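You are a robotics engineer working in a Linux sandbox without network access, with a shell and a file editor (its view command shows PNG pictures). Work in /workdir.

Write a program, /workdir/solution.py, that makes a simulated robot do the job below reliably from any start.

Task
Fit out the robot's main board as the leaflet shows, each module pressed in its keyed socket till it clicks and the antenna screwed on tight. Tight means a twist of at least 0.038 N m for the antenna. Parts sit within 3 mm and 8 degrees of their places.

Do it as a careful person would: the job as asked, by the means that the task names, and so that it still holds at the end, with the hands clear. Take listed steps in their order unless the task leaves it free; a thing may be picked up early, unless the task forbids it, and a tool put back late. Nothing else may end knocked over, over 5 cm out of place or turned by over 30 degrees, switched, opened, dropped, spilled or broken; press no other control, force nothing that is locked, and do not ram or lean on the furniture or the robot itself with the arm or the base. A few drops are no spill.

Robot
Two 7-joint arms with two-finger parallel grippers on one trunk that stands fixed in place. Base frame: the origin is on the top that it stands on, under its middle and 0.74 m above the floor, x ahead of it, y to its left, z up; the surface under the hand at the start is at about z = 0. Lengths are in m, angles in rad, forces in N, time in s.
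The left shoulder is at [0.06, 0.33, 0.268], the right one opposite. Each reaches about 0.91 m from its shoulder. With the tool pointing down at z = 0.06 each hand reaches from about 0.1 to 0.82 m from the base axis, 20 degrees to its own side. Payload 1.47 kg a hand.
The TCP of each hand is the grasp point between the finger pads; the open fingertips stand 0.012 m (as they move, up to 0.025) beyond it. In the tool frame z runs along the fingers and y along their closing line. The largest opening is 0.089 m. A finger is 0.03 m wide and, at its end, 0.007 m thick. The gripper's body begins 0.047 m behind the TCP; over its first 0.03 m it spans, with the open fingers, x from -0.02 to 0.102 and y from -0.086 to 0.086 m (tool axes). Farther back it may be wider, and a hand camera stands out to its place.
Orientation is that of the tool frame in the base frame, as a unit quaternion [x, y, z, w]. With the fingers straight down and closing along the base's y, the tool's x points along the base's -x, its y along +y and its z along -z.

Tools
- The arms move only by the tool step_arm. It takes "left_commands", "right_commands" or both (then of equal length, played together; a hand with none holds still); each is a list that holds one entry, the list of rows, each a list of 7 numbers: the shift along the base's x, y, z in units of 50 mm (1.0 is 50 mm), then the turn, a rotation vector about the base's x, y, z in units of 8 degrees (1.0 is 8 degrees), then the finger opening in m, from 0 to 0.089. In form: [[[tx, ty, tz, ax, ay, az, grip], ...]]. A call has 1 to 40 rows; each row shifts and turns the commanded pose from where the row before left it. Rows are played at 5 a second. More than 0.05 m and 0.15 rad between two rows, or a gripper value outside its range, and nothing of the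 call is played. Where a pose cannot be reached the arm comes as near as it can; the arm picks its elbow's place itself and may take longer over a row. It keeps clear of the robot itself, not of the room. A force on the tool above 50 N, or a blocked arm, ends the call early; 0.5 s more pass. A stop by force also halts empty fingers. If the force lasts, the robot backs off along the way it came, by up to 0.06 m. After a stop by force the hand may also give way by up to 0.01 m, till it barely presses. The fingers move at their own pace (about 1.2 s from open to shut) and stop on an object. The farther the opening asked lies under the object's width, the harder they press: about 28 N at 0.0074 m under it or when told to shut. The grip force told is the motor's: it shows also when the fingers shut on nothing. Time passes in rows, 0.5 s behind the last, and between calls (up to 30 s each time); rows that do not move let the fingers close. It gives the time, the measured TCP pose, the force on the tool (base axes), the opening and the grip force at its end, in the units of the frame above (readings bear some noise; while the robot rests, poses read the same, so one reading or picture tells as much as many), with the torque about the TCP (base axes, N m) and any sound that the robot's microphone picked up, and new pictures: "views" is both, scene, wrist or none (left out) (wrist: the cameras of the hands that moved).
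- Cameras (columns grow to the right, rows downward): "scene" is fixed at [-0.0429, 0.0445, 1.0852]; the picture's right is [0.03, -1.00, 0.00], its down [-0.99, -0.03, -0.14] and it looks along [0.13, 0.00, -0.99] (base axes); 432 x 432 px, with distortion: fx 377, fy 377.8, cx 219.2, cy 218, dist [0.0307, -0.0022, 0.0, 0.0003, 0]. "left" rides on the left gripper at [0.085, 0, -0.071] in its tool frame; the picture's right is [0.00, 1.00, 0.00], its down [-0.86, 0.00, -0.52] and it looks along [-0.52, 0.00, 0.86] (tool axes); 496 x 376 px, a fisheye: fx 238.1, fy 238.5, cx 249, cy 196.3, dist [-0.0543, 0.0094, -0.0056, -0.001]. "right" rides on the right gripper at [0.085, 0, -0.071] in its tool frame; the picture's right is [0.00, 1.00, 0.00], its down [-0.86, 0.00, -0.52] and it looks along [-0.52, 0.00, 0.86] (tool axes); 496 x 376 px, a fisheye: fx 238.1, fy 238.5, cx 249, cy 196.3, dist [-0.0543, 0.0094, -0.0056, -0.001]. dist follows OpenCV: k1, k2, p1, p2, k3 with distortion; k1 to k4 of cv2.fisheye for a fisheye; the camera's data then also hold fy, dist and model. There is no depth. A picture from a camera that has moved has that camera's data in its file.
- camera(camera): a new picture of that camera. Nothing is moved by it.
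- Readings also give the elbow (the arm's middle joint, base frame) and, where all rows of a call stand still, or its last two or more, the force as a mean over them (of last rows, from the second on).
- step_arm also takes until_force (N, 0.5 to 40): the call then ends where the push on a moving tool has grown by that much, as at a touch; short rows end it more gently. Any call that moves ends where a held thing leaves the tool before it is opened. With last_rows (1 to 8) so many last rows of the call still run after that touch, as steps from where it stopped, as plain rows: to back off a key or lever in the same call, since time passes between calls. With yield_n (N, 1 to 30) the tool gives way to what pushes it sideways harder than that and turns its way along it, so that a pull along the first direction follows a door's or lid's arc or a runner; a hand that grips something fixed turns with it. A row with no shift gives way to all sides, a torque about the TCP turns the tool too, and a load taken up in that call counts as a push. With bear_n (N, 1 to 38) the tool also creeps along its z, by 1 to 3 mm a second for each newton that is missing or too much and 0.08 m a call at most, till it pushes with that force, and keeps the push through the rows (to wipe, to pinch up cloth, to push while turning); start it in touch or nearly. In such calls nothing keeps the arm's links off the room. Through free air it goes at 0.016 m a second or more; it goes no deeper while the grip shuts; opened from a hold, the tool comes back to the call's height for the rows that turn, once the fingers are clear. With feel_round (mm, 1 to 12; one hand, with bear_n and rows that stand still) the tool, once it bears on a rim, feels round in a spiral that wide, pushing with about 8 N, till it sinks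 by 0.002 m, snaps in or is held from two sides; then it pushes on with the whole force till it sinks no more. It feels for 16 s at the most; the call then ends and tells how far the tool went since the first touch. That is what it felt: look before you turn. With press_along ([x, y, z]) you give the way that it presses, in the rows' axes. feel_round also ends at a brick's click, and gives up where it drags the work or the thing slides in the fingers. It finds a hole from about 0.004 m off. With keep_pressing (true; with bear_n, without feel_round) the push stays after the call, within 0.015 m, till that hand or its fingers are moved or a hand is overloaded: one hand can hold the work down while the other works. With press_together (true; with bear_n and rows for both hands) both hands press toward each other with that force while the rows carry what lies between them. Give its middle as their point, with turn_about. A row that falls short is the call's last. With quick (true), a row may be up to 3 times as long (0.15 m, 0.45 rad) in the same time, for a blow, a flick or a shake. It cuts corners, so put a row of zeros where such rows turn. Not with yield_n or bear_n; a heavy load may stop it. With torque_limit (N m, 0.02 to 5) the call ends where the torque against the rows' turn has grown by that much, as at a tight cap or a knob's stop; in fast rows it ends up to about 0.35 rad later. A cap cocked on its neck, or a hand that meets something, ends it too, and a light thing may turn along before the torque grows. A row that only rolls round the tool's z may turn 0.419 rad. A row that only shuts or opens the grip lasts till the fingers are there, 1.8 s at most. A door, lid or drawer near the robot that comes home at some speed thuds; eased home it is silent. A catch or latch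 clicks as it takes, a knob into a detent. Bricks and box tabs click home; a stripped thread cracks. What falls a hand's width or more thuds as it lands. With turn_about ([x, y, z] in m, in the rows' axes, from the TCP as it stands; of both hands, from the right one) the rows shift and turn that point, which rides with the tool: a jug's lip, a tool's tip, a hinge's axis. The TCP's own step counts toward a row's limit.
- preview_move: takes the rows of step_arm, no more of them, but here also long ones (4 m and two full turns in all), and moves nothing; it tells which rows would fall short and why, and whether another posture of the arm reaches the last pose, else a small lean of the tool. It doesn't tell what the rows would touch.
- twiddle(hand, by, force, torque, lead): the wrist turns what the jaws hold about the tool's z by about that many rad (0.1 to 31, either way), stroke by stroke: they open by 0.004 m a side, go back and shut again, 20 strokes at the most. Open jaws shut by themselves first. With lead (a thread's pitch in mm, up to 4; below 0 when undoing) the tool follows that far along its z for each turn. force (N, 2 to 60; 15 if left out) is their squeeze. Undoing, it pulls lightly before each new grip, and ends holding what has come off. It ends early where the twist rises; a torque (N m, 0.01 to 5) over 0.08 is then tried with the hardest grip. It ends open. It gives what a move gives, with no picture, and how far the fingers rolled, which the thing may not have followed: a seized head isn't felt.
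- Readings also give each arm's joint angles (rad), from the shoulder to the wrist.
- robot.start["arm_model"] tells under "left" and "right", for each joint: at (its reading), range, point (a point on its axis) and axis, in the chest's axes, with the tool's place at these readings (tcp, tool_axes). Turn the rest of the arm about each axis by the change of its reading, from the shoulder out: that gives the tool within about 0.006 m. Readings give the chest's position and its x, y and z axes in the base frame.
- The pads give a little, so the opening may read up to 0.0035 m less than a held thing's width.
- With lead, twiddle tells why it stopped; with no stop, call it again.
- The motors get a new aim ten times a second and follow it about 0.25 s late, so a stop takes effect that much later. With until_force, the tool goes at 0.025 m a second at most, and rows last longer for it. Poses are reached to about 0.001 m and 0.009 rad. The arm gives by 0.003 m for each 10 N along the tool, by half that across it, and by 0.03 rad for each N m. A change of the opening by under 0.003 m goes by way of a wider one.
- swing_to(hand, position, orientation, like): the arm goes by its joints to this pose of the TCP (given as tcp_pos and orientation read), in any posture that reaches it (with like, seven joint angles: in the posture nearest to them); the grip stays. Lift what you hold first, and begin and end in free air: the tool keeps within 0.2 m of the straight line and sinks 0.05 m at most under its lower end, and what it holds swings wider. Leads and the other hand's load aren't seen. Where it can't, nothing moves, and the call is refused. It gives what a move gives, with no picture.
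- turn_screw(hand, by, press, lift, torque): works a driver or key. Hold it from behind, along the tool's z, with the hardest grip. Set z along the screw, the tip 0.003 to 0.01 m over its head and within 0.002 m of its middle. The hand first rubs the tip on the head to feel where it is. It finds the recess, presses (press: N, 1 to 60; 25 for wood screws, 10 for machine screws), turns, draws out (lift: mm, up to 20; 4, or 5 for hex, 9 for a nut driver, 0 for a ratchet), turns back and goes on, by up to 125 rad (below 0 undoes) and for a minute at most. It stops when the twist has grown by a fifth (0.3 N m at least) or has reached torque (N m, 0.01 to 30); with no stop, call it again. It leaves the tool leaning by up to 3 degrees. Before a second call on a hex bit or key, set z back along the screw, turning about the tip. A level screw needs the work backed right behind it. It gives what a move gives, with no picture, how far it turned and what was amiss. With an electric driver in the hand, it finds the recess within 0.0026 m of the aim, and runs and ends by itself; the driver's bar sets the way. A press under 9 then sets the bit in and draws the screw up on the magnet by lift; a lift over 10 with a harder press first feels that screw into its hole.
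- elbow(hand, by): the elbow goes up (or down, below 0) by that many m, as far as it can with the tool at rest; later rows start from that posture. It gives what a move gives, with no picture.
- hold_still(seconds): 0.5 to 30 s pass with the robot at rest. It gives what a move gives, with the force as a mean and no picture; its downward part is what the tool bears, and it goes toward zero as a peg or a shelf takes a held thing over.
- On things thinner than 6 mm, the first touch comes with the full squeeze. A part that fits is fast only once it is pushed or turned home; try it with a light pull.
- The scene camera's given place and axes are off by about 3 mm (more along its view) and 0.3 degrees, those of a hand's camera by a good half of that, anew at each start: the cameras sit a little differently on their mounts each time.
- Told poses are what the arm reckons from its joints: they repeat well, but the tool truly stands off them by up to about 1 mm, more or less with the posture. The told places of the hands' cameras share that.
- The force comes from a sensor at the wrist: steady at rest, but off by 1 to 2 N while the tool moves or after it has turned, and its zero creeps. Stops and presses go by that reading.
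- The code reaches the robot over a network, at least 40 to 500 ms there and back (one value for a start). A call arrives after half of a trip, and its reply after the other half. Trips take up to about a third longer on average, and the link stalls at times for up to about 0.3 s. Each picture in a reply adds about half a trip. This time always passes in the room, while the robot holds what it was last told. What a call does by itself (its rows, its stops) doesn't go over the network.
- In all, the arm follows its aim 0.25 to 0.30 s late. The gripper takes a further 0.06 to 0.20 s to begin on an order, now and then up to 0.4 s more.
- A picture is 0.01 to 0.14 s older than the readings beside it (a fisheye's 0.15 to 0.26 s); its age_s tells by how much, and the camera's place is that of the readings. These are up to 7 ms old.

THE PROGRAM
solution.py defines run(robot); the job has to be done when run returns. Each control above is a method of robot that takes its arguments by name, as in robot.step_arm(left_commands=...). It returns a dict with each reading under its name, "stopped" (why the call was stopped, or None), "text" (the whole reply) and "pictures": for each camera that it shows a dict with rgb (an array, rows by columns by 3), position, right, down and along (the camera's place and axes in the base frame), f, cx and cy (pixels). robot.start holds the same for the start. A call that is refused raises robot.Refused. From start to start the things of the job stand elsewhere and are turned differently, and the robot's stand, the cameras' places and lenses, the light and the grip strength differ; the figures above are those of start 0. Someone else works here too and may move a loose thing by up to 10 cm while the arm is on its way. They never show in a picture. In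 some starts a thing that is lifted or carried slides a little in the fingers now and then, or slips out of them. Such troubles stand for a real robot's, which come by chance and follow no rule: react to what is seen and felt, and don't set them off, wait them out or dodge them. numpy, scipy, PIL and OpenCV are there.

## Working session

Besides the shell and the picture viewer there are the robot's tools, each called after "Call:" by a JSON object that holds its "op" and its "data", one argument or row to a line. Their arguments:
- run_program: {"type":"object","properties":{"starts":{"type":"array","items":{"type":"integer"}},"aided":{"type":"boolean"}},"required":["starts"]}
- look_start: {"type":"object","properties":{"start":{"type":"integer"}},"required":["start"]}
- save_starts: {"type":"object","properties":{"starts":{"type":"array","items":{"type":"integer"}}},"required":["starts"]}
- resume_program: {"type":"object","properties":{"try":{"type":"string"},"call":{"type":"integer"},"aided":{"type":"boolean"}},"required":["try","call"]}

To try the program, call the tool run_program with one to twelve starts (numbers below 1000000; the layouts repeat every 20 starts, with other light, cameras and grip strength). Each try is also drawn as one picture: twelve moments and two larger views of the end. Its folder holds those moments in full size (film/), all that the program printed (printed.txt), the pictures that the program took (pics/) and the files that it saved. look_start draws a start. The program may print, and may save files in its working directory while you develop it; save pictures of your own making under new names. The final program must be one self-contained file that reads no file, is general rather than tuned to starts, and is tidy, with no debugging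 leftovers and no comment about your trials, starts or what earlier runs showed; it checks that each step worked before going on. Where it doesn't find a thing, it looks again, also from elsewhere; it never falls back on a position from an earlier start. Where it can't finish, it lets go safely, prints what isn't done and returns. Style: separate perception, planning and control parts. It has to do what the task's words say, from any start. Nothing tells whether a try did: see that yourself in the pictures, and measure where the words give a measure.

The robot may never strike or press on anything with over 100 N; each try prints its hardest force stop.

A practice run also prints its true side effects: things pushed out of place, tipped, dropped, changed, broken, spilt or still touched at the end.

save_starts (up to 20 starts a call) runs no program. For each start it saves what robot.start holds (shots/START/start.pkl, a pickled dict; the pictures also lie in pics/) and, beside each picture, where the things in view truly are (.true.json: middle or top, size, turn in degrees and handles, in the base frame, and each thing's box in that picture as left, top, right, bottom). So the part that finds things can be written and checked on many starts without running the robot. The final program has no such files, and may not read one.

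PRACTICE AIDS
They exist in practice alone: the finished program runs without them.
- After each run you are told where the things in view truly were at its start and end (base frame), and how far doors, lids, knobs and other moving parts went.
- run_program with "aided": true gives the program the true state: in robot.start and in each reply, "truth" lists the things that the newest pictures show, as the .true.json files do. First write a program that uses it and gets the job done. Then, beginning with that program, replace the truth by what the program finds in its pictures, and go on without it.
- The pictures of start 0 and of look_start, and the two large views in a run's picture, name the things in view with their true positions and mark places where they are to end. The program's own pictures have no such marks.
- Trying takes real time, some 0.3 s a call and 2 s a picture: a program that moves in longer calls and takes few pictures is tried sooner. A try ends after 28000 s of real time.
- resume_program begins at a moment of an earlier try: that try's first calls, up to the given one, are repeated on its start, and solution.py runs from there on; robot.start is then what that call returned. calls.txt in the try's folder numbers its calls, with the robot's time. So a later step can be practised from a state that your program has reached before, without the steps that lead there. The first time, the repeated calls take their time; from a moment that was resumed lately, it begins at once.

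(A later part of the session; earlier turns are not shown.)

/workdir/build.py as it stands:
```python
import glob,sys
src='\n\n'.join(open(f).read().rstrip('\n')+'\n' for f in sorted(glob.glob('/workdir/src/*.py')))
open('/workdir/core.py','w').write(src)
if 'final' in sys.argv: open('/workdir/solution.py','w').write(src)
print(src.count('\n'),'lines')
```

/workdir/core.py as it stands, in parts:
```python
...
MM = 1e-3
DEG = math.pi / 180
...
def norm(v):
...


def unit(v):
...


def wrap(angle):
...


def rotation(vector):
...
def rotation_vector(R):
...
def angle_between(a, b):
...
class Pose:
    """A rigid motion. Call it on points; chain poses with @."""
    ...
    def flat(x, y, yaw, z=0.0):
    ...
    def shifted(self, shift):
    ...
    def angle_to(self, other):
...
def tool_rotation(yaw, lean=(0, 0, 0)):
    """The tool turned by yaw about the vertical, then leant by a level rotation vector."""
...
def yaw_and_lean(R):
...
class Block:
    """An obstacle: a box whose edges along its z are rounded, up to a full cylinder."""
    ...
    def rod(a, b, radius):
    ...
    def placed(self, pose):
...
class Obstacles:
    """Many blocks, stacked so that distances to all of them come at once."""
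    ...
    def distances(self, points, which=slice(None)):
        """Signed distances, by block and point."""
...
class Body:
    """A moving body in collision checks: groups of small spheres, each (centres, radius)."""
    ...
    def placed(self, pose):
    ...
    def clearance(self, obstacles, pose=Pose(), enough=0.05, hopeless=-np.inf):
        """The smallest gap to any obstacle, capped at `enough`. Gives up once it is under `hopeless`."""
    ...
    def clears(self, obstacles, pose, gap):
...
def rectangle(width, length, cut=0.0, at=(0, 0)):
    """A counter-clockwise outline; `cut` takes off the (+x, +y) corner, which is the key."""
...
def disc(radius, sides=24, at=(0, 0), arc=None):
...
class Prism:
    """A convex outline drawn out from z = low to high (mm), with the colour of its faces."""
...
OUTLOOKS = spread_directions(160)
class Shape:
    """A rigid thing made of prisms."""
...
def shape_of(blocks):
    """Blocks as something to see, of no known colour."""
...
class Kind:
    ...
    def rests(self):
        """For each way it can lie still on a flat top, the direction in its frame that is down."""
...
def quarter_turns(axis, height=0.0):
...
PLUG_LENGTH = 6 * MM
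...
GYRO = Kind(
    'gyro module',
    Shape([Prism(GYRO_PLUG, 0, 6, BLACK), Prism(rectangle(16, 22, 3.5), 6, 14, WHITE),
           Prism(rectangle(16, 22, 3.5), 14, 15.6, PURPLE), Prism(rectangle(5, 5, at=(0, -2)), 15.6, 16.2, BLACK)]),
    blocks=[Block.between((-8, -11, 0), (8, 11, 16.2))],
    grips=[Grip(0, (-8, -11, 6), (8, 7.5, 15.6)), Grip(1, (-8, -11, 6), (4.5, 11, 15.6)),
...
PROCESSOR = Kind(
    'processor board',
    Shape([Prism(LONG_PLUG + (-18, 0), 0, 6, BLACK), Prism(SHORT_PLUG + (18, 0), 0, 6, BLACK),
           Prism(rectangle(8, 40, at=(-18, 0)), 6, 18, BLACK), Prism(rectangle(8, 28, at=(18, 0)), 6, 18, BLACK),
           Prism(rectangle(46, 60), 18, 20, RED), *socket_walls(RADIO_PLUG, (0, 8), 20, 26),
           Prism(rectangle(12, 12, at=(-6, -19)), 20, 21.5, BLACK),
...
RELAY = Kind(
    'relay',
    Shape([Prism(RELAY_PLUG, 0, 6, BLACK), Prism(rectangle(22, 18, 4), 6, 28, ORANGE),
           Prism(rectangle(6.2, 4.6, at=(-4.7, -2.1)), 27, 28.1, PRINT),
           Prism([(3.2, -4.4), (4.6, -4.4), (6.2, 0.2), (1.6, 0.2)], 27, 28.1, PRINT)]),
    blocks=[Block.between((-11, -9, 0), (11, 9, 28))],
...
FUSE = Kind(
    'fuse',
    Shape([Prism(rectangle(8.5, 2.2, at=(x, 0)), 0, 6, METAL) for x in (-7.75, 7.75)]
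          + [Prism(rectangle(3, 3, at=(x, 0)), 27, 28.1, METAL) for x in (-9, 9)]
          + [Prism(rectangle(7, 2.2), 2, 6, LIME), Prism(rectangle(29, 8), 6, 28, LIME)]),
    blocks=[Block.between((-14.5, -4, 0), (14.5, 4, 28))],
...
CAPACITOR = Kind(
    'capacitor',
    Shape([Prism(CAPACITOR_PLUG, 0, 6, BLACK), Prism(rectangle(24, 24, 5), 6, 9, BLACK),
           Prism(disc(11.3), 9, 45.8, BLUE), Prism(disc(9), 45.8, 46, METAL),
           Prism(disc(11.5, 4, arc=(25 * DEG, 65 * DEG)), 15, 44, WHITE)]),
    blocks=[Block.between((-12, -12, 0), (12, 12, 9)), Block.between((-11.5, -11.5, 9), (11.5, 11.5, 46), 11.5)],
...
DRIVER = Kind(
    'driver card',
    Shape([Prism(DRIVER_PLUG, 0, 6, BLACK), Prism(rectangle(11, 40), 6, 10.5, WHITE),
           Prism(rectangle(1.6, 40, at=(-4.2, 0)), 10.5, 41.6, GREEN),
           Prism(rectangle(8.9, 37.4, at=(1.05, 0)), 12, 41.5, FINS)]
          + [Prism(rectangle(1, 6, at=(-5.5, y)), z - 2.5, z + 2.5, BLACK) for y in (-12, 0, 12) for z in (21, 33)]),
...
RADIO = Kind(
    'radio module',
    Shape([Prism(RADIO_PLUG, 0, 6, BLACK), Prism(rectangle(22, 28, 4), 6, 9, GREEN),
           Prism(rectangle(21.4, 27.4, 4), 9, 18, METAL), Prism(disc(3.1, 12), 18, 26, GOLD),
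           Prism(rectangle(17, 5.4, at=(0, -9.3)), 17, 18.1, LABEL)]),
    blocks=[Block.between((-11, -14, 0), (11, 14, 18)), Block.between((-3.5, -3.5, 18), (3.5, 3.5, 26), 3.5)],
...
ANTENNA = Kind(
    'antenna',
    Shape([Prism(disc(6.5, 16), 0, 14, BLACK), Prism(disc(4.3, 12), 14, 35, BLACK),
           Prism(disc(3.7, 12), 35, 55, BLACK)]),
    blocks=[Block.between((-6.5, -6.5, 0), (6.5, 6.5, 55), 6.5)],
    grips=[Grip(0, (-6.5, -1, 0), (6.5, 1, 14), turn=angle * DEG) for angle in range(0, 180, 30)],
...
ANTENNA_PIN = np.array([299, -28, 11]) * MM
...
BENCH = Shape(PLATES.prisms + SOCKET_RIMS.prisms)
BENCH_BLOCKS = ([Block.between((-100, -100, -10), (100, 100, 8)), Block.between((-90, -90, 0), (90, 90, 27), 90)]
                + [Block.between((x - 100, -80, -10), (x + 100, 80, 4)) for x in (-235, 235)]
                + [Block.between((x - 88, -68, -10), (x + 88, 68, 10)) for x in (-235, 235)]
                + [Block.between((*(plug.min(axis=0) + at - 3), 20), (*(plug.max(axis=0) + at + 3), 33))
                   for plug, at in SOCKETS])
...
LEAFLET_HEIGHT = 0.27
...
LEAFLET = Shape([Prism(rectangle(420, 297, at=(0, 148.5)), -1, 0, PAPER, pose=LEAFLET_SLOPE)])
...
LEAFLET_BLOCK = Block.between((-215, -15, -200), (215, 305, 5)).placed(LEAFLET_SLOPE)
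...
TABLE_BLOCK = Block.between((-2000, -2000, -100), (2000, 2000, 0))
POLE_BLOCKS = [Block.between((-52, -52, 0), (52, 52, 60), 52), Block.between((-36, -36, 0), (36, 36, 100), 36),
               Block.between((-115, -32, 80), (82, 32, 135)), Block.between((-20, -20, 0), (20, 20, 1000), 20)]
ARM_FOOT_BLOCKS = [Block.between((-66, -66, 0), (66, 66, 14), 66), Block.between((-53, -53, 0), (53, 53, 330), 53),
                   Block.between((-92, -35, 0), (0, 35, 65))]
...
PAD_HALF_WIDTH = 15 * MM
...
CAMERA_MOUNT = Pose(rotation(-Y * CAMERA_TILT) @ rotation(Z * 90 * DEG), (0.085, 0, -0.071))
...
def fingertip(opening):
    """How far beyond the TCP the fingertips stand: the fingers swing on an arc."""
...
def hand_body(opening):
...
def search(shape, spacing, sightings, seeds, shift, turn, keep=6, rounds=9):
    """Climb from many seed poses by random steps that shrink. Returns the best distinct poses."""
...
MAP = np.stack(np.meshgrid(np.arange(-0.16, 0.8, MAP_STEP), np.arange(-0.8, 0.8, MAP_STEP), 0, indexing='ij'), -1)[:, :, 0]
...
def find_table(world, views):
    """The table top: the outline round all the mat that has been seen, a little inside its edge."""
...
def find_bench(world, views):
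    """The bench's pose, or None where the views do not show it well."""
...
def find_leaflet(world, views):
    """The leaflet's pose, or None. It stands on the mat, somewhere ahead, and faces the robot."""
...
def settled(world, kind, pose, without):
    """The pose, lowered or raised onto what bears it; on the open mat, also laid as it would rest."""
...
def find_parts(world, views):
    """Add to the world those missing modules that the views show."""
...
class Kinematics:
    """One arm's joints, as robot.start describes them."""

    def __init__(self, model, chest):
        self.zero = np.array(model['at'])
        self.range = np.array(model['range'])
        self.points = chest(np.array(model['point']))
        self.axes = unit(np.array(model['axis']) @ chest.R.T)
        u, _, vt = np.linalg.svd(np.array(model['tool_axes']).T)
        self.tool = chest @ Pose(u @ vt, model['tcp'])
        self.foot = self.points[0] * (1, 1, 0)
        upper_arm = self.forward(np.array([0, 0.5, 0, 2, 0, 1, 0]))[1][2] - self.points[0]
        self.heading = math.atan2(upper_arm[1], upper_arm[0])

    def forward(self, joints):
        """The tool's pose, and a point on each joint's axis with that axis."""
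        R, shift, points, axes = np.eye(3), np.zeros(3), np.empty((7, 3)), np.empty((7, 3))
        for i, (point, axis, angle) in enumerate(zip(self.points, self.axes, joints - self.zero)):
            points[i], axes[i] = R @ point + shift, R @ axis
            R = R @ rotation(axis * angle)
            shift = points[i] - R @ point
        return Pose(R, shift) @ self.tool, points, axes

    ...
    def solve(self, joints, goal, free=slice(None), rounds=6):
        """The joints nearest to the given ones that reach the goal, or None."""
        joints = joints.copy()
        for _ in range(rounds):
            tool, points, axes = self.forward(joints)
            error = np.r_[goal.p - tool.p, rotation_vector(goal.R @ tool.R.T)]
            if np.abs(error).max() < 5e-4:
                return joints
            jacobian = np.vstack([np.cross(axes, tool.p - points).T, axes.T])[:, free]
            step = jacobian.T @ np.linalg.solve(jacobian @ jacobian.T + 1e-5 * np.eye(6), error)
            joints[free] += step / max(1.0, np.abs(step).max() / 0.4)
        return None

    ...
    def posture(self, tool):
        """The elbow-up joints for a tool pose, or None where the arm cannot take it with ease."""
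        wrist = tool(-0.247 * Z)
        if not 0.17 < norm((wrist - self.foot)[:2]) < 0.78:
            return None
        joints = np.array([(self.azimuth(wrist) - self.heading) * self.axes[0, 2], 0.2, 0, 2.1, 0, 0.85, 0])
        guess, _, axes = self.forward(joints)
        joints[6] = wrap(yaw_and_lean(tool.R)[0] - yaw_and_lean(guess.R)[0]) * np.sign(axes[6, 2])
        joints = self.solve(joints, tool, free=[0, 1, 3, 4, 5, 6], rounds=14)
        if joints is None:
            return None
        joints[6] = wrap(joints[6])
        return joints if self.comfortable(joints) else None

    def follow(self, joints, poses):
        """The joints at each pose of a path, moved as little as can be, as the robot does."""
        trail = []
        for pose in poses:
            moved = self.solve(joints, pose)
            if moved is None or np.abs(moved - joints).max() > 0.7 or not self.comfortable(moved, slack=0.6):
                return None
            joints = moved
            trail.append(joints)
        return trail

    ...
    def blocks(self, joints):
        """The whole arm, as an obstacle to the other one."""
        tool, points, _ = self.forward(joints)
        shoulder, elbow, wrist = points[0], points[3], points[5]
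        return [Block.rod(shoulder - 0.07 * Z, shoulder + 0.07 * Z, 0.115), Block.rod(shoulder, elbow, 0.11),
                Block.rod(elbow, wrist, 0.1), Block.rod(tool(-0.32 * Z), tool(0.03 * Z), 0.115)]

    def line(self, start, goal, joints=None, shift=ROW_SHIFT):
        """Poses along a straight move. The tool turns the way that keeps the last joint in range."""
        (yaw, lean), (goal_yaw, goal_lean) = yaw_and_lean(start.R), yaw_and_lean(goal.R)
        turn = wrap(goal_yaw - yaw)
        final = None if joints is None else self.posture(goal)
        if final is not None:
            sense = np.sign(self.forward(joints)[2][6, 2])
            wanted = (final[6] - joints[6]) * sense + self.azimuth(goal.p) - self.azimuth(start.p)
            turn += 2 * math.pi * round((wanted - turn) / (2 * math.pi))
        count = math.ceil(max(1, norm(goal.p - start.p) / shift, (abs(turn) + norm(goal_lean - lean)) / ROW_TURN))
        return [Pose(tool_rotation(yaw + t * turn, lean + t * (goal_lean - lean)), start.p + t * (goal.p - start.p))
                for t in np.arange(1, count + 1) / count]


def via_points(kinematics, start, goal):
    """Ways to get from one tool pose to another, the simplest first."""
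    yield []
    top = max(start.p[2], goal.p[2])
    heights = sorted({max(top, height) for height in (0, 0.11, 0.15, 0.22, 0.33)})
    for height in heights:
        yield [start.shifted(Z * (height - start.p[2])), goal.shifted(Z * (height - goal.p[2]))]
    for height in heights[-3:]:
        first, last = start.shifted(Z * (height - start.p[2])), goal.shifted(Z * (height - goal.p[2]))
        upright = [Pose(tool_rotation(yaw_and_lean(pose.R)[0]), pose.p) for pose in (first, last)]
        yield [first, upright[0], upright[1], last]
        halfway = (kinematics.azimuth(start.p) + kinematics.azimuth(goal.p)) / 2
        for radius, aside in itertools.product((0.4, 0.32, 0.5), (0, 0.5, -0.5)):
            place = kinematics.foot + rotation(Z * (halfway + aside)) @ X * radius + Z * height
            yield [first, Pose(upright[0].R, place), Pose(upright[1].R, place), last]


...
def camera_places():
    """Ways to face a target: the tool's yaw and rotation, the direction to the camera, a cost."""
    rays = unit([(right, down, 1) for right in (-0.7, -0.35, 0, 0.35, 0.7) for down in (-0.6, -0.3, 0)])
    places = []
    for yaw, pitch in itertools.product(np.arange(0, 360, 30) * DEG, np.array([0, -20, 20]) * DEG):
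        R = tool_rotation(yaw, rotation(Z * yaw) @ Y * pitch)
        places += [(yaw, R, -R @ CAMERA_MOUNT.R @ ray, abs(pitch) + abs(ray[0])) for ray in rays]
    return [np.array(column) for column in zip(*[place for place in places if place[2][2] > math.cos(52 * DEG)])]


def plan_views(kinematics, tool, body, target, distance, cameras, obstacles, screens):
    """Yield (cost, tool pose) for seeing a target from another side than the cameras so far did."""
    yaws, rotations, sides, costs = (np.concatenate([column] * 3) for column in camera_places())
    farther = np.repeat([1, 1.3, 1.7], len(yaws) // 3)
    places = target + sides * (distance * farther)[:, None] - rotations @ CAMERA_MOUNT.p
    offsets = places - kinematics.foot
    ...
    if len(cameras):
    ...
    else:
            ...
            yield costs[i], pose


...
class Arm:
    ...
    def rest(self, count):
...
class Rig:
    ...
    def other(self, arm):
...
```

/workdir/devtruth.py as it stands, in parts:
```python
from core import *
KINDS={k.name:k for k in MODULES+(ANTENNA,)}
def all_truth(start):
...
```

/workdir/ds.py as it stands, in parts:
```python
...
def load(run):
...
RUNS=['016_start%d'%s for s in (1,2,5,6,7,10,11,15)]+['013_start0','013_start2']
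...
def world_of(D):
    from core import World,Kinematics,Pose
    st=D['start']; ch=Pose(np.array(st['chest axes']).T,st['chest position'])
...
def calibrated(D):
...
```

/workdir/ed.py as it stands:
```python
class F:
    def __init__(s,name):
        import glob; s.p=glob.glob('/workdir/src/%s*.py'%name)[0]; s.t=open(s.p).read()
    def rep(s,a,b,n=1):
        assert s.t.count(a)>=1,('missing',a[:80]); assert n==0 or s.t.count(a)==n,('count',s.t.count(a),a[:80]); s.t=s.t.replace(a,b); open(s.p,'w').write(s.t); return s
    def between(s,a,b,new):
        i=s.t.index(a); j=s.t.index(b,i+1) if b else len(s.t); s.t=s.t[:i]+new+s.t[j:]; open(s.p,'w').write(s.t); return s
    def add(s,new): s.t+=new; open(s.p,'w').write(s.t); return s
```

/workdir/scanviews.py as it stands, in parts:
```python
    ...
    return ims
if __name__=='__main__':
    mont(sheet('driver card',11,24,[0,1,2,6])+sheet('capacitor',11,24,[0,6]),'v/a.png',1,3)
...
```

```bash
cd /workdir; python3 - <<'EOF'
from ed import F
m=F('20')
m.rep('''    turn: float = 0.0
    seats: bool = True
''','''    turn: float = 0.0
    seats: bool = True

    @property
    def width(self):
        return (self.high[self.axis] - self.low[self.axis]) * MM

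    @functools.cached_property
    def face(self):
        """Points on the squeezed faces, midway between them."""
        spans = [np.linspace(a, b, math.ceil((b - a) / 2) + 1) for a, b in zip(self.low, self.high)]
        spans[self.axis] = [np.mean(spans[self.axis])]
        return np.array(list(itertools.product(*spans))) @ rotation(Z * self.turn).T * MM
''')
m.rep('''    reversible: bool = False
    lookalikes: tuple = (Pose.flat(0, 0, math.pi),)
''','''    twins: tuple = (Pose(),)
    lookalikes: tuple = (Pose.flat(0, 0, math.pi),)
''')
m.rep('''    """A kind of thing to fit. Its origin is the middle of its plug's underside, z is up."""''','''    """A kind of thing to fit. Its origin is the middle of its plug's underside, z is up.

    `marks` are the colours that give it away. Turned by one of its `twins` it still fits its
    socket; turned by one of its `lookalikes` it does not, but looks much the same.
    """''')
m.rep('''        twins = [other, other @ Pose.flat(0, 0, math.pi)] if self.reversible else [other]
        return any(pose.angle_to(twin) < 25 * DEG for twin in twins)''','''        return any(pose.angle_to(other @ twin) < 25 * DEG for twin in self.twins)''')
m.rep("marks=(LIME,), reversible=True,\n    lookalikes=quarter_turns(Y, 17))","marks=(LIME,),\n    twins=(Pose(), Pose.flat(0, 0, math.pi)), lookalikes=quarter_turns(Y, 17))")
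m.rep("seats=[(0, 12, 67)], marks=(BLACK,))","seats=[(0, 12, 67)], marks=(BLACK,),\n    twins=tuple(Pose.flat(0, 0, angle * DEG) for angle in range(0, 360, 30)), lookalikes=())")
m.rep("(11.3, 1, 46), turn=angle * DEG) for angle in range(0, 180, 30)]","(11.3, 1, 46), turn=angle * DEG) for angle in range(0, 180, 15)]")
m.rep('''    def resting(self, down''','''    @functools.cached_property
    def firm_rests(self):
        """Upright, and those rests from which it falls back when tipped by a few degrees."""
        def height(down, tip):
            return ((self.hull - self.centre_of_mass) @ rotation(tip) @ down).max()

        return self.rests[:1] + [down for down in self.rests[1:] if all(
            height(down, axis * 10 * DEG) > height(down, axis * 9 * DEG) for axis in unit(np.cross(down, OUTLOOKS[::7])))]

    def resting(self, down''')
m.rep('''    def holds(self, points):''','''    def shifted(self, shift):
        moved = copy.copy(self)
        moved.corners, moved.middle = self.corners + shift, self.middle + shift
        moved.offsets = self.offsets + self.normals @ shift
        return moved

    def holds(self, points):''')
m.rep("MODULES = (GYRO, PROCESSOR, RELAY, FUSE, CAPACITOR, DRIVER, RADIO)","STEPS = (GYRO, PROCESSOR, RELAY, FUSE, CAPACITOR, DRIVER, RADIO, ANTENNA)")
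m.rep('''PLATES = Shape([Prism(rectangle(200, 200), 0, 8, WOOD), Prism(disc(90, 36, arc=(-60 * DEG, 240 * DEG)), 24, 26, BOARD)]
               + [''','''MAIN_PLATES = [Prism(rectangle(200, 200), 0, 8, WOOD), Prism(disc(90, 36, arc=(-60 * DEG, 240 * DEG)), 24, 26, BOARD)]
PLATES = Shape(MAIN_PLATES + [''')
F('00').rep("import functools\n","import copy\nimport functools\nimport heapq\n")
F('32').rep("def search(shape, spacing, sightings, seeds, shift, turn, keep=6, rounds=9):","def search(shape, spacing, sightings, seeds, shift, turn, keep=6, rounds=9, axes=np.eye(3)):").rep("        steps = steps.reshape(-1, 6)\n","        steps = (steps.reshape(-1, 3) @ axes.T).reshape(-1, 6)\n")
EOF
cat > src/25_world.py <<'EOF'
@dataclass(eq=False)
class Part:
    """One thing to fit, and what is known of it. `views` are those taken since it last moved."""
    kind: Kind
    pose: Pose
    views: list = field(default_factory=list)
    doubt: float = 2 * MM
    lead: float = 0.0
    seat: int | None = None
    failures: int = 0

    @property
    def middle(self):
        return self.pose(self.kind.shape.middle)

    @property
    def blocks(self):
        blocks = [block.placed(self.pose) for block in self.kind.blocks]
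        return [Block(b.pose, b.half + self.doubt, b.rounding + self.doubt) for b in blocks]


@dataclass(eq=False)
class World:
    """All that has been found so far."""
    arms: list
    table: Shape | None = None
    bench: Pose | None = None
    leaflet: Pose | None = None
    parts: list = field(default_factory=list)

    def seat_pose(self, kind, seat):
        return self.bench @ Pose(p=np.array(kind.seats[seat]) * MM)

    def free_seats(self, kind):
        taken = {part.seat for part in self.parts if part.kind is kind}
        return [seat for seat in range(len(kind.seats)) if seat not in taken]

    def missing(self):
        """The kinds of which not all have been found."""
        return [kind for kind in STEPS if sum(part.kind is kind for part in self.parts) < len(kind.seats)]

    def loose(self, kind=None):
        return [part for part in self.parts if part.seat is None and kind in (None, part.kind)]

    def seated(self):
        return [part for part in self.parts if part.seat is not None]

    def robot_blocks(self):
        return POLE_BLOCKS + [block.placed(Pose(p=arm.foot)) for arm in self.arms for block in ARM_FOOT_BLOCKS]

    @functools.cached_property
    def robot_shape(self):
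        return shape_of(self.robot_blocks())

    def things(self, without=()):
        """Everything known that a camera may see, as (shape, pose) pairs."""
        fixed = [(self.table, Pose()), (self.robot_shape, Pose()), (BENCH, self.bench), (LEAFLET, self.leaflet)]
        parts = [(part.kind.shape, part.pose) for part in self.parts if part not in without]
        return [(shape, pose) for shape, pose in fixed + parts if shape and pose and shape not in without]

    def supports(self):
        """What a loose part may rest on."""
        return [TABLE_BLOCK] + [block.placed(self.bench) for block in BENCH_BLOCKS if self.bench]

    def height_at(self, spot):
        """The height of the mat or the bench at a spot."""
        supports = Obstacles(self.supports())
        above = np.c_[np.tile(spot[:2], (len(supports.p), 1)), supports.p[:, 0, 2]]
        return (supports.p + supports.half)[np.diag(supports.distances(above)) < 0, 0, 2].max()

    def part_blocks(self, without=()):
        return [block for part in self.parts if part not in without for block in part.blocks]

    def furniture(self):
        """The robot's fixed parts and the leaflet. Till that is found, the hands keep above its height."""
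        return self.robot_blocks() + [LEAFLET_BLOCK.placed(self.leaflet) if self.leaflet
                                      else TABLE_BLOCK.placed(Pose(p=Z * LEAFLET_HEIGHT))]

    def blocks(self, without=()):
        """Everything known that stands in a hand's way."""
        return self.supports() + self.furniture() + self.part_blocks(without)

    def obstacles(self, arm, without=()):
        """What an arm has to keep clear of, once the other one has gone aside."""
        return Obstacles(self.blocks(without) + self.arms[arm is self.arms[0]].parked_blocks)
EOF
cat > src/50_motion_planning.py <<'EOF'
# ======================================================================================
# Planning: postures, routes and camera places
# ======================================================================================

ROW_SHIFT, ROW_TURN = 0.045, 0.14
JOINT_MARGIN = np.array([0.15, 0.1, 0.15, 0.06, 0.2, 0.1, 0.2])
STRAIGHT_WRIST, STRAIGHT_ELBOW = 0.2, 0.75
TRAVEL_GAP = 0.02


class Kinematics:
    """One arm's joints, as robot.start describes them."""

    def __init__(self, model, chest):
        self.zero = np.array(model['at'])
        self.range = np.array(model['range'])
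        self.points = chest(np.array(model['point']))
        self.axes = unit(np.array(model['axis']) @ chest.R.T)
        u, _, vt = np.linalg.svd(np.array(model['tool_axes']).T)
        self.tool = chest @ Pose(u @ vt, model['tcp'])
        self.foot = self.points[0] * (1, 1, 0)
        upper_arm = self.forward(np.array([0, 0.5, 0, 2, 0, 1, 0]))[1][2] - self.points[0]
        self.heading = math.atan2(upper_arm[1], upper_arm[0])
        self.outward = math.copysign(65 * DEG, self.foot[1])
        self.parking_place = self.foot + rotation(Z * self.outward) @ X * 0.42 + 0.33 * Z
        self.parked_blocks = self.blocks(self.posture(Pose(tool_rotation(self.outward + math.pi), self.parking_place)))

    def forward(self, joints):
        """The tool's pose, and a point on each joint's axis with that axis."""
        R, shift, points, axes = np.eye(3), np.zeros(3), np.empty((7, 3)), np.empty((7, 3))
        for i, (point, axis, angle) in enumerate(zip(self.points, self.axes, joints - self.zero)):
            points[i], axes[i] = R @ point + shift, R @ axis
            R = R @ rotation(axis * angle)
            shift = points[i] - R @ point
        return Pose(R, shift) @ self.tool, points, axes

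    def azimuth(self, point):
        return math.atan2(point[1] - self.foot[1], point[0] - self.foot[0])

    def radius(self, points):
        return np.linalg.norm((points - self.foot)[..., :2], axis=-1)

    def solve(self, joints, goal, free=slice(None), rounds=6):
        """The joints nearest to the given ones that reach the goal, or None."""
        joints = joints.copy()
        for _ in range(rounds):
            tool, points, axes = self.forward(joints)
            error = np.r_[goal.p - tool.p, rotation_vector(goal.R @ tool.R.T)]
            if np.abs(error).max() < 5e-4:
                return joints
            jacobian = np.vstack([np.cross(axes, tool.p - points).T, axes.T])[:, free]
            step = jacobian.T @ np.linalg.solve(jacobian @ jacobian.T + 1e-5 * np.eye(6), error)
            joints[free] += step / max(1.0, np.abs(step).max() / 0.4)
        return None

    def ease(self, joints):
        """How far the joints keep from their limits and from straightness: under 0 is too near."""
        room = np.minimum(joints - self.range[:, 0], self.range[:, 1] - joints) / JOINT_MARGIN
        return min(room.min(), joints[5] / STRAIGHT_WRIST, 1 + (joints[3] - STRAIGHT_ELBOW) / 0.3) - 1

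    def posture(self, tool):
        """The elbow-up joints for a tool pose, or None where the arm cannot take it with ease."""
        wrist = tool(-0.247 * Z)
        if not 0.17 < self.radius(wrist) < 0.78:
            return None
        joints = np.array([(self.azimuth(wrist) - self.heading) * self.axes[0, 2], 0.2, 0, 2.1, 0, 0.85, 0])
        guess, _, axes = self.forward(joints)
        joints[6] = wrap(yaw_and_lean(tool.R)[0] - yaw_and_lean(guess.R)[0]) * np.sign(axes[6, 2])
        joints = self.solve(joints, tool, free=[0, 1, 3, 4, 5, 6], rounds=14)
        if joints is None:
            return None
        joints[6] = wrap(joints[6])
        return joints if self.ease(joints) > 0 else None

    def strain(self, tool, obstacles):
        """A cost for holding the tool there; infinite where the arm cannot, or its forearm is not clear."""
        joints = self.posture(tool)
        if joints is None or self.forearm(joints).clearance(obstacles) < 0.015:
            return math.inf
        return 0.4 * max(0.0, 2 - self.ease(joints))

    def follow(self, joints, poses):
        """The joints at each pose of a path, moved as little as can be, as the robot does."""
        trail, least = [], min(-0.6, self.ease(joints) - 0.1)
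        for pose in poses:
            moved = self.solve(joints, pose)
            if moved is None or np.abs(moved - joints).max() > 0.7 or self.ease(moved) < least:
                return None
            joints = moved
            trail.append(joints)
        return trail

    def forearm(self, joints):
        points = self.forward(joints)[1]
        wrist, elbow = points[5], points[3]
        return Body([(wrist, 0.075), (np.linspace(wrist, elbow, 6), 0.06)])

    def blocks(self, joints):
        """The whole arm, as an obstacle to the other one."""
        tool, points, _ = self.forward(joints)
        shoulder, elbow, wrist = points[0], points[3], points[5]
        return [Block.rod(shoulder - 0.07 * Z, shoulder + 0.07 * Z, 0.115), Block.rod(shoulder, elbow, 0.11),
                Block.rod(elbow, wrist, 0.1), Block.rod(tool(-0.32 * Z), tool(0.03 * Z), 0.115)]

    def parking_pose(self, tool):
        """Out to the arm's own side, with the wrist rolled about as it is now."""
        roll = wrap(yaw_and_lean(tool.R)[0] - self.azimuth(tool.p) - math.pi)
        return Pose(tool_rotation(np.clip(roll, -2, 2) + self.outward + math.pi), self.parking_place)

    def line(self, start, goal, joints=None, shift=ROW_SHIFT):
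        """Poses along a straight move. The tool turns the way that keeps the last joint in range."""
        (yaw, lean), (goal_yaw, goal_lean) = yaw_and_lean(start.R), yaw_and_lean(goal.R)
        turn = wrap(goal_yaw - yaw)
        final = None if joints is None else self.posture(goal)
        if final is not None:
            sense = np.sign(self.forward(joints)[2][6, 2])
            wanted = (final[6] - joints[6]) * sense + self.azimuth(goal.p) - self.azimuth(start.p)
            turn += 2 * math.pi * round((wanted - turn) / (2 * math.pi))
        count = math.ceil(max(1, norm(goal.p - start.p) / shift, (abs(turn) + norm(goal_lean - lean)) / ROW_TURN))
        return [Pose(tool_rotation(yaw + t * turn, lean + t * (goal_lean - lean)), start.p + t * (goal.p - start.p))
                for t in np.arange(1, count + 1) / count]


def via_points(kinematics, start, goal):
    """Ways to get from one tool pose to another, the simplest first."""
    yield []
    for back_out, come_in in ((0, 0), (0.07, 0), (0, 0.07), (0.07, 0.07)):
        out, into = start @ Pose(p=-back_out * Z), goal @ Pose(p=-come_in * Z)
        heights = sorted({max(out.p[2], into.p[2], height) for height in (0, 0.11, 0.15, 0.22, 0.33)})
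        lifted = [[pose.shifted(Z * (height - pose.p[2])) for pose in (out, into)] for height in heights]
        for first, last in lifted:
            yield [out, first, last, into]
        for first, last in lifted[-3:]:
            upright = [Pose(tool_rotation(yaw_and_lean(pose.R)[0]), pose.p) for pose in (first, last)]
            yield [out, first, *upright, last, into]
            halfway = (kinematics.azimuth(start.p) + kinematics.azimuth(goal.p)) / 2
            for radius, aside in ((0.4, 0), (0.3, 0), (0.4, 0.5), (0.4, -0.5), (0.5, 0)):
                place = kinematics.foot + rotation(Z * (halfway + aside)) @ X * radius + Z * first.p[2]
                yield [out, first, *(Pose(pose.R, place) for pose in upright), last, into]


def plan_routes(kinematics, joints, start, goal, body, obstacles, then=()):
    """Yield clear routes, each a list of straight legs of poses, from which the arm can go on through `then`."""
    ends = [(pose.p, body.clearance(obstacles, pose) - 1.5 * MM) for pose in (start, goal)]
    least = min(0.005, kinematics.forearm(joints).clearance(obstacles) - 0.005)

    def clear(pose):
        gaps = [gap + 0.12 * max(0.0, norm(pose.p - end) - 0.025) for end, gap in ends]
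        return body.clears(obstacles, pose, min(TRAVEL_GAP, *gaps))

    for vias in via_points(kinematics, start, goal):
        legs, here, now = [], start, joints
        for there in vias + [goal]:
            if norm(there.p - here.p) < 0.2 * MM and here.angle_to(there) < 0.1 * DEG:
                continue
            poses = kinematics.line(here, there, now)
            between = (a.shifted((b.p - a.p) * t) for a, b in zip([here] + poses, poses) for t in (0.25, 0.5, 0.75))
            trail = kinematics.follow(now, poses) if all(map(clear, itertools.chain(poses, between))) else None
            if trail is None or any(kinematics.forearm(q).clearance(obstacles) < least for q in trail):
                break
            legs.append(poses)
            here, now = there, trail[-1]
        else:
            if kinematics.follow(now, then) is not None:
                yield legs


@functools.lru_cache(maxsize=None)
def camera_places():
    """Ways to face a target: the tool's yaw and rotation, the direction to the camera, a cost."""
    rays = unit([(right, down, 1) for right in (-0.7, -0.35, 0, 0.35, 0.7) for down in (-0.6, -0.4, -0.2)])
    places = []
    for yaw, pitch in itertools.product(np.arange(0, 360, 30) * DEG, np.array([0, -20, 20, -35]) * DEG):
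        R = tool_rotation(yaw, rotation(Z * yaw) @ Y * pitch)
        places += [(yaw, R, -R @ CAMERA_MOUNT.R @ ray, abs(pitch) + abs(ray[0])) for ray in rays]
    return [np.array(column) for column in zip(*[place for place in places if place[2][2] > math.cos(55 * DEG)])]


def plan_views(kinematics, tool, body, target, distance, cameras, obstacles, screens):
    """Yield (cost, tool pose) for seeing a target from another side than the cameras so far did."""
    yaws, rotations, sides, costs = (np.concatenate([column] * 3) for column in camera_places())
    farther = np.repeat([1, 1.3, 1.7], len(yaws) // 3)
    places = target + sides * (distance * farther)[:, None] - rotations @ CAMERA_MOUNT.p
    offsets = places - kinematics.foot
    rolls = wrap(yaws - np.arctan2(offsets[:, 1], offsets[:, 0]) + math.pi)
    turns = np.abs(rolls - wrap(yaw_and_lean(tool.R)[0] - kinematics.azimuth(tool.p) + math.pi))
    if len(cameras):
        novelty = np.arccos(np.minimum((sides @ unit(np.array(cameras) - target).T).max(axis=1), 1))
        costs = costs + 5 * np.maximum(0, 1 - novelty / (55 * DEG))
    else:
        costs = costs + 4 * np.maximum(0, 0.85 - sides[:, 2])
    wrists = kinematics.radius(places - 0.247 * rotations[:, :, 2])
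    costs = costs + 3 * (farther - 1) + 0.5 * turns + np.linalg.norm(places - tool.p, axis=1)
    costs = costs + 12 * np.maximum(0, np.abs(wrists - 0.45) - 0.17)
    possible = (obstacles.distances(places).min(axis=0) > 0.03) & (np.abs(rolls) < 2.85) & (np.abs(wrists - 0.47) < 0.27)
    for i in np.flatnonzero(possible)[np.argsort(costs[possible])]:
        pose = Pose(rotations[i], places[i])
        sight = target + np.arange(0.018, distance * farther[i], 0.004)[:, None] * sides[i]
        if (body.clears(obstacles, pose, TRAVEL_GAP) and screens.distances(sight).min() > 0.004
                and kinematics.strain(pose, obstacles) < 0.7):
            yield costs[i], pose
EOF
cat > src/55_grasp_planning.py <<'EOF'
# ======================================================================================
# Planning: how to take hold of a part, and where to bring it
# ======================================================================================

LEAST_GAP, AMPLE_GAP = 1 * MM, 6 * MM
LEAST_BITE = 3.2 * MM
FINGER_PLAYS = (7 * MM, 4.5 * MM, 2.5 * MM)
STEEPEST, STEEPEST_SEATING = 61 * DEG, 16 * DEG
MOST_MOVES = 4


@dataclass(eq=False)
class Grasp:
    """The tool's pose in a part's frame, and the faces that it squeezes."""
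    tool: Pose
    grip: Grip


@dataclass(eq=False)
class Access:
    """Where the hand takes or leaves a part, how wide it opens there, and its straight way out."""
    tool: Pose
    opening: float
    way_out: np.ndarray

    @property
    def outside(self):
        return self.tool.shifted(self.way_out)


@dataclass(eq=False)
class Pick:
    arm: Kinematics
    grasp: Grasp
    access: Access
    moves: int


@dataclass(eq=False)
class Drop:
    """Where a held part is to go: into a seat, or else onto the mat."""
    pose: Pose
    access: Access
    seat: int | None = None


def cheapest_first(candidates, complete, slack=0.0):
    """Yield (cost, result) by rising cost. Candidates are (cost so far, item); `complete` gives the rest."""
    done = []
    for count, (bound, item) in enumerate(sorted(candidates, key=lambda candidate: candidate[0])):
        while done and done[0][0] <= bound + slack:
            yield heapq.heappop(done)[::2]
        extra, result = complete(item)
        if extra < math.inf:
            heapq.heappush(done, (bound + extra, count, result))
    yield from (entry[::2] for entry in sorted(done))


def cheapest(options):
    return next(options, (math.inf, None))


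def gap_cost(gap):
    return 1.2 * MM / np.clip(gap, 0.1 * MM, AMPLE_GAP) - 0.2


def tilt_of(tool):
    return angle_between(tool.R[:, 2], -Z)


def tool_turns(grip):
    """The tool's rotations in the part's frame that close along the grip's axis."""
    closing, a, b = np.roll(rotation(Z * grip.turn), -grip.axis, axis=1).T
    for angle, y in itertools.product(np.arange(0, 360, 5) * DEG, (closing, -closing)):
        z = math.cos(angle) * a + math.sin(angle) * b
        yield np.array([np.cross(y, z), y, z]).T


def holds(grip, R, poses, seating):
    """(cost, place of the TCP) for a tool turned by R, with its fingertips above z = 0 in all poses."""
    x, y, z = (grip.face @ R).T
    tips, middles = (grid.ravel() for grid in np.meshgrid(z.min() + np.arange(4, 24, 1.25) * MM,
                                                          x.mean() + np.arange(-20, 21, 2) * MM))
    inward = np.minimum(PAD_HALF_WIDTH - np.abs(x - middles[:, None]), tips[:, None] - z)
    bite, touching = inward.max(axis=1), inward > 0
    share = touching / np.maximum(touching.sum(axis=1, keepdims=True), 1)
    centre = share @ grip.face
    span = np.sqrt(np.maximum(share @ (grip.face ** 2).sum(axis=1) - (centre ** 2).sum(axis=1), 0))
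    fingertips = np.c_[middles, np.full(len(tips), y[0]), tips] @ R.T
    sweep = np.array([PAD_HALF_WIDTH, grip.width / 2 + 7 * MM, 0])
    gaps = np.array([pose(fingertips)[:, 2] - np.abs(pose.R[2] @ R) @ sweep for pose in poses])
    costs = (8 * MM / np.clip(bite, MM, 14 * MM) + 3 * MM / np.clip(span, MM, 7 * MM) + gap_cost(gaps).sum(axis=0)
             + np.abs(centre @ R[:, 0] - middles) / (40 * MM) + seating * np.linalg.norm(centre[:, :2], axis=1) / (5 * MM))
    usable = (bite > LEAST_BITE * (1 + seating / 2)) & (gaps.min(axis=0) > LEAST_GAP)
    return zip(costs[usable], (fingertips - R[:, 2] * fingertip(grip.width))[usable])


def plan_access(kind, pose, grasp, obstacles):
    """The best way for the hand in to a part at a pose, and out with it: (cost, Access)."""
    tool, width = pose @ grasp.tool, grasp.grip.width
    gap = hand_body(width).clearance(obstacles, tool, AMPLE_GAP, LEAST_GAP)
    if gap < LEAST_GAP:
        return math.inf, None
    tips = tool([(x, 0, fingertip(width)) for x in (-PAD_HALF_WIDTH, PAD_HALF_WIDTH)])
    rubbing = min(kind.body.clearance(obstacles, pose), MM) - 1.5 * MM

    def complete(choice):
        play, way = choice
        length = max(0.02, (pose(kind.hull) @ way).max() - (tips @ way).min() + 0.008)
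        open_gap, body = gap, hand_body(width + 2 * play)
        for shift in np.linspace(0, length, 4)[:, None] * way:
            open_gap = body.clearance(obstacles, tool.shifted(shift), open_gap, LEAST_GAP)
            if open_gap < LEAST_GAP or not kind.body.clears(obstacles, pose.shifted(shift / 2), rubbing):
                return math.inf, None
        return gap_cost(open_gap), Access(tool, width + 2 * play, length * way)

    ways = [(0.0, unit(Z - tool.R[:, 1] * tool.R[2, 1]))] + [(0.2, -tool.R[:, 2])] * (tilt_of(tool) > 12 * DEG)
    return cheapest(cheapest_first([(cost + 2.5 * MM / play - 0.35, (play, way))
                                    for play in FINGER_PLAYS for cost, way in ways], complete))


class Planner:
    """Plans the handling of one part. A move is one pick and one drop; the last drop seats it."""

    def __init__(self, world, part, at_hand=None):
        self.world, self.part, self.kind, self.at_hand = world, part, part.kind, at_hand
        self.obstacles = {arm: world.obstacles(arm, [part]) for arm in world.arms}
        self.own_blocks = Obstacles(part.kind.blocks)
        self.effort = 0

    def rests_for(self, moves):
        """How the part may be put down if it is to be seated within that many moves, this one included."""
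        highest = {2: 1 * DEG, 3: 105 * DEG}.get(moves, math.pi)
        return [down for down in self.kind.firm_rests if angle_between(down, -Z) <= highest]

    def picks(self, pose, moves, tries=6):
        """Yield picks of the part at a pose after which it can be seated in so many moves, best first."""
        goals = ([Pose(p=-Z * (PLUG_LENGTH if self.kind is not ANTENNA else MM))] if moves == 1
                 else [self.kind.resting(down, 0, 0, 0) for down in self.rests_for(moves)])
        candidates = []
        for grip in self.kind.grips:
            for R, goal in itertools.product(tool_turns(grip), goals if grip.seats or moves > 1 else []):
                tilts = np.arccos(np.clip([-pose.R[2] @ R[:, 2], -goal.R[2] @ R[:, 2]], -1, 1))
                if tilts[0] < STEEPEST and tilts[1] < (STEEPEST_SEATING - 5 * DEG if moves == 1 else STEEPEST):
                    cost = 0.8 * (tilts ** 2).sum() + (moves == 1) * 5 * tilts[1] + 0.3 * (not grip.seats)
                    candidates += [(cost + 0.3 * (arm is not self.at_hand), (arm, grip, R, goal)) for arm in self.world.arms]
        options = cheapest_first(candidates, lambda choice: self.best_hold(pose, moves, *choice), slack=1.6)
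        for _, pick in itertools.islice(options, tries):
            if next(self.drops(pick.arm, pick.grasp, moves), None):
                yield pick

    def best_hold(self, pose, moves, arm, grip, R, goal):
        """With the tool turned by R in the part's frame: (cost, Pick)."""
        obstacles, middle = self.obstacles[arm], Grasp(Pose(R, grip.face.mean(axis=0) - 0.025 * R[:, 2]), grip)
        strain = arm.strain(pose @ middle.tool, obstacles) if self.effort < 40000 else math.inf
        if moves == 1 and strain < math.inf:
            strain += min(arm.strain(seat @ middle.tool, obstacles) for _, seat in self.seats())
        self.effort += 5
        if strain == math.inf:
            return math.inf, None
        floor = Obstacles([TABLE_BLOCK.placed(goal.inverse)])

        def complete(place):
            self.effort += 1
            grasp, hand = Grasp(Pose(R, place), grip), hand_body(grip.width)
            cost, access = plan_access(self.kind, pose, grasp, obstacles)
            if not (access and hand.clears(floor, grasp.tool, LEAST_GAP) and hand.clears(self.own_blocks, grasp.tool, -MM)):
                return math.inf, None
            return max(0.0, cost - gap_cost(hand.clearance(Obstacles([TABLE_BLOCK]), access.tool))), Pick(arm, grasp, access, moves)

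        cost, pick = cheapest(cheapest_first(holds(grip, R, (pose, goal), moves == 1), complete, slack=0.15))
        return cost + strain, pick

    def seats(self):
        return [(seat, self.world.seat_pose(self.kind, seat) @ twin)
                for seat in self.world.free_seats(self.kind) for twin in self.kind.twins]

    def drop_at(self, arm, grasp, pose, seat=None):
        """(cost, Drop) for bringing the held part to a pose."""
        self.effort += 5
        obstacles, tool = self.obstacles[arm], pose @ grasp.tool
        strain = arm.strain(tool, obstacles)
        cost, access = plan_access(self.kind, pose, grasp, obstacles) if strain < math.inf else (math.inf, None)
        if not access:
            return math.inf, None
        return cost + max(strain, arm.strain(access.outside, obstacles)), Drop(pose, access, seat)

    def drops(self, arm, grasp, moves, tries=6):
        """Yield drops of the held part after which it can be seated in time, best first. 0 moves: any drop."""
        if moves == 1:
            if grasp.grip.seats and tilt_of(grasp.tool) < STEEPEST_SEATING:
                options = cheapest_first([(0.0, choice) for choice in self.seats()],
                                         lambda choice: self.drop_at(arm, grasp, choice[1], choice[0]))
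                yield from (drop for _, drop in options)
            return
        candidates, table = [], Obstacles([TABLE_BLOCK])
        for down in self.rests_for(moves):
            tool = self.kind.resting(down, 0, 0, 0) @ grasp.tool
            if tilt_of(tool) < STEEPEST + 5 * DEG and hand_body(grasp.grip.width).clears(table, tool, LEAST_GAP):
                candidates += [(cost + angle_between(down, -Z) + tilt_of(tool), (down, *spot[:2], yaw * DEG))
                               for cost, spot in self.spots(arm, moves == 2) for yaw in range(0, 360, 30)]
        options = cheapest_first(candidates, lambda choice: self.drop_at(arm, grasp, self.kind.resting(*choice)), slack=0.5)
        for _, drop in itertools.islice(options, tries):
            if not moves or next(self.picks(drop.pose, moves - 1, tries=2), None):
                yield drop

    @functools.lru_cache(maxsize=8)
    def spots(self, arm, for_seating):
        """(cost, place) of roomy spots on the mat, within easy reach of this arm and of one that can seat the part."""
        places, top = MAP[::5, ::5].reshape(-1, 3) + 0.005 * Z, self.world.table.prisms[0]
        inside = (top.offsets[:-2] - places @ top.normals[:-2].T).min(axis=1)
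        room = np.minimum(Obstacles(self.world.blocks([self.part])[1:]).distances(places).min(axis=0), inside - 0.03)
        stretch = {other: np.maximum(0, np.abs(other.radius(places) - 0.45) - 0.1) / 0.12 for other in self.world.arms}
        seaters = [other for other in self.world.arms if not for_seating
                   or any(abs(other.radius(seat.p) - 0.46) < 0.25 for _, seat in self.seats())]
        worst = np.maximum(stretch[arm], np.min([stretch[other] for other in seaters or [arm]], axis=0))
        costs = 0.1 / np.clip(room, 0.001, 0.1) + 1.5 * worst ** 2 + np.linalg.norm(places - self.part.middle, axis=1)
        usable, chosen = (room > self.kind.shape.reach + 0.012) & (worst < 1.3), []
        while usable.any() and len(chosen) < 8:
            best = np.flatnonzero(usable)[np.argmin(costs[usable])]
            chosen.append((costs[best], places[best]))
            usable &= np.linalg.norm(places - places[best], axis=1) > 0.06
        return chosen

    def plans(self):
        """Yield ways to begin, those with the fewest moves first."""
        for moves in range(1, MOST_MOVES + 1):
            self.effort = 0
            yield from self.picks(self.part.pose, moves, tries=12 if moves == 1 else 5)
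EOF
sed -i 's/from core import World,Kinematics,Pose/from core import World,Kinematics,Pose/; s/Kinematics(st\[.arm_model.\]\[a\],ch).foot for/Kinematics(st["arm_model"][a],ch) for/' ds.py; sed -i 's/MODULES+(ANTENNA,)/STEPS/' devtruth.py; python3 build.py
cat > t8.py <<'EOF'
from ds import *
from core import *
import time,sys
np.set_printoptions(precision=3,suppress=True,linewidth=220)
import os
def world_for(ri):
    fn=f'w{ri}.pkl'; D=load(RUNS[ri]); W=world_of(D)
    if not os.path.exists(fn):
        calibrated(D); vs=[l['view'] for l in D['log'] if l['tag'] in('rise','high','survey')]
        W.bench=find_bench(W,vs[:5]); W.leaflet=find_leaflet(W,vs[:5]); W.table=find_table(W,vs)
        W.parts.append(Part(ANTENNA,W.bench@Pose(p=ANTENNA_PIN))); find_parts(W,vs)
        if W.missing(): find_parts(W,vs)
        F=[f for f in pickle.load(open('f1.pkl','rb'))+pickle.load(open('f2.pkl','rb')) if f['run']==ri and f['ok']]
        for p in W.parts:
            for f in F:
                if f['name']==p.kind.name and norm(p.middle-f['truth']['centre'])<0.01: p.pose=settled(W,p.kind,Pose(f['R'],f['p']),[p])
        pickle.dump((W.bench,W.leaflet,W.table,[(p.kind.name,p.pose) for p in W.parts]),open(fn,'wb'))
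    W.bench,W.leaflet,W.table,ps=pickle.load(open(fn,'rb')); K={k.name:k for k in STEPS}
    W.parts=[Part(K[n],p,doubt=0.0005) for n,p in ps]; W.bench=Pose.flat(*W.bench.p[:2],W.bench.yaw)
    return W
if __name__=='__main__':
  for ri in map(int,sys.argv[1:]):
    W=world_for(ri); print(RUNS[ri],W.bench.p)
    for k in STEPS:
        for p in W.loose(k):
            while p.seat is None:
                t=time.time(); P=Planner(W,p); pick=next(P.plans(),None)
                if not pick: print('  NOPLAN',k.name,p.middle,'t %.1f'%(time.time()-t)); W.parts.remove(p); break
                drop=next(P.drops(pick.arm,pick.grasp,pick.moves)); a=pick.access
                if pick.moves>1 or time.time()-t>1 or tilt_of(a.tool)>.1: print('  %-9s %s tilt %3.0f: %s moves %d axis %d tilts %.0f/%.0f gap %.1f/%.1f play %.1f -> %s tilt %.0f t %.1f'%(k.name[:9],p.middle,angle_between(p.pose.R[:,2],Z)/DEG,'LR'[W.arms.index(pick.arm)],pick.moves,pick.grasp.grip.axis,tilt_of(a.tool)/DEG,tilt_of(drop.access.tool)/DEG,*[hand_body(x.opening).clearance(P.obstacles[pick.arm],x.tool)/MM for x in (a,drop.access)],(a.opening-pick.grasp.grip.width)/2/MM,drop.pose.p,angle_between(drop.pose.R[:,2],Z)/DEG,time.time()-t))
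                p.pose,p.seat=drop.pose,drop.seat
EOF
(timeout 500 python3 t8.py 0 1 2 3 > o1.txt 2>&1 &  timeout 500 python3 t8.py 4 5 6 7 > o2.txt 2>&1; wait); cat o1.txt o2.txt | grep -v "spot\|^bench\|^leaflet"
```

```text
1823 lines
016_start1 [ 0.329 -0.05   0.   ]
  fuse      [0.427 0.112 0.004] tilt  88: L moves 2 axis 0 tilts 28/60 gap 1.4/4.7 play 4.5 -> [ 0.54  0.36 -0.  ] tilt 0 t 0.4
  driver ca [0.226 0.252 0.007] tilt  92: R moves 3 axis 1 tilts 3/5 gap 3.8/5.0 play 7.0 -> [0.122 0.17  0.005] tilt 90 t 1.4
  driver ca [0.14  0.18  0.006] tilt  90: R moves 2 axis 1 tilts 30/60 gap 3.9/4.2 play 7.0 -> [ 0.14  0.18 -0.  ] tilt 0 t 0.9
  driver ca [0.313 0.07  0.023] tilt   8: R moves 1 axis 0 tilts 8/0 gap 10.6/8.5 play 7.0 -> [ 0.304 -0.114  0.027] tilt 0 t 0.0
  radio mod [ 0.201 -0.237  0.011] tilt 134: R moves 3 axis 1 tilts 24/18 gap 6.1/7.1 play 7.0 -> [ 0.349 -0.506  0.011] tilt 92 t 0.9
  radio mod [ 0.36  -0.5    0.011] tilt  92: R moves 2 axis 1 tilts 32/60 gap 5.3/3.9 play 7.0 -> [ 0.48 -0.5  -0.  ] tilt 0 t 0.7
  antenna   [ 0.301 -0.349  0.038] tilt   0: R moves 1 axis 0 tilts 5/5 gap 4.6/5.8 play 7.0 -> [ 0.341 -0.05   0.067] tilt 0 t 1.0
016_start2 [ 0.231 -0.001  0.   ]
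  gyro modu [0.016 0.108 0.008] tilt   0: L moves 2 axis 0 tilts 15/15 gap 2.5/4.1 play 7.0 -> [-0.04  0.1  -0.  ] tilt 0 t 1.6
  fuse      [0.11  0.191 0.003] tilt  90: R moves 2 axis 0 tilts 60/30 gap 2.3/4.1 play 7.0 -> [ 0.42 -0.3  -0.  ] tilt 0 t 0.4
  fuse      [0.17  0.112 0.013] tilt 180: L moves 3 axis 1 tilts 30/60 gap 2.4/5.9 play 7.0 -> [ 0.026 -0.16   0.014] tilt 90 t 3.4
  fuse      [ 0.04  -0.16   0.015] tilt  90: L moves 2 axis 1 tilts 45/45 gap 8.0/5.0 play 7.0 -> [-0.04 -0.1  -0.  ] tilt 0 t 0.7
  driver ca [0.084 0.004 0.02 ] tilt   0: L moves 2 axis 0 tilts 30/30 gap 3.8/14.1 play 7.0 -> [ 0.06 -0.1  -0.  ] tilt 0 t 4.5
  driver ca [ 0.06  -0.1    0.021] tilt   0: R moves 1 axis 0 tilts 10/10 gap 3.9/16.1 play 4.5 -> [0.256 0.063 0.027] tilt 0 t 0.2
  driver ca [0.229 0.12  0.01 ] tilt  83: R moves 3 axis 1 tilts 8/0 gap 4.6/5.7 play 7.0 -> [ 0.42  -0.279  0.006] tilt 90 t 2.2
  driver ca [ 0.42  -0.3    0.006] tilt  90: R moves 2 axis 1 tilts 40/50 gap 3.8/10.8 play 7.0 -> [ 0.42 -0.3  -0.  ] tilt 0 t 0.4
  driver ca [0.081 0.166 0.02 ] tilt   0: L moves 2 axis 0 tilts 20/20 gap 11.2/21.5 play 7.0 -> [ 0.06 -0.1  -0.  ] tilt 0 t 0.3
  driver ca [ 0.06  -0.1    0.021] tilt   0: R moves 1 axis 0 tilts 10/10 gap 2.5/17.2 play 7.0 -> [ 0.206 -0.065  0.027] tilt 0 t 0.1
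  radio mod [ 0.219 -0.413  0.012] tilt   0: R moves 2 axis 1 tilts 20/20 gap 5.5/6.5 play 7.0 -> [ 0.38 -0.46 -0.  ] tilt 0 t 0.3
  antenna   [ 0.202 -0.299  0.039] tilt   0: L moves 2 axis 0 tilts 15/15 gap 5.6/2.2 play 7.0 -> [ 0.1  -0.16 -0.  ] tilt 0 t 4.9
016_start5 [ 0.279 -0.051  0.   ]
  gyro modu [ 0.227 -0.169  0.008] tilt  90: L moves 3 axis 1 tilts 10/10 gap 1.7/6.4 play 7.0 -> [ 0.108 -0.1    0.008] tilt 90 t 4.4
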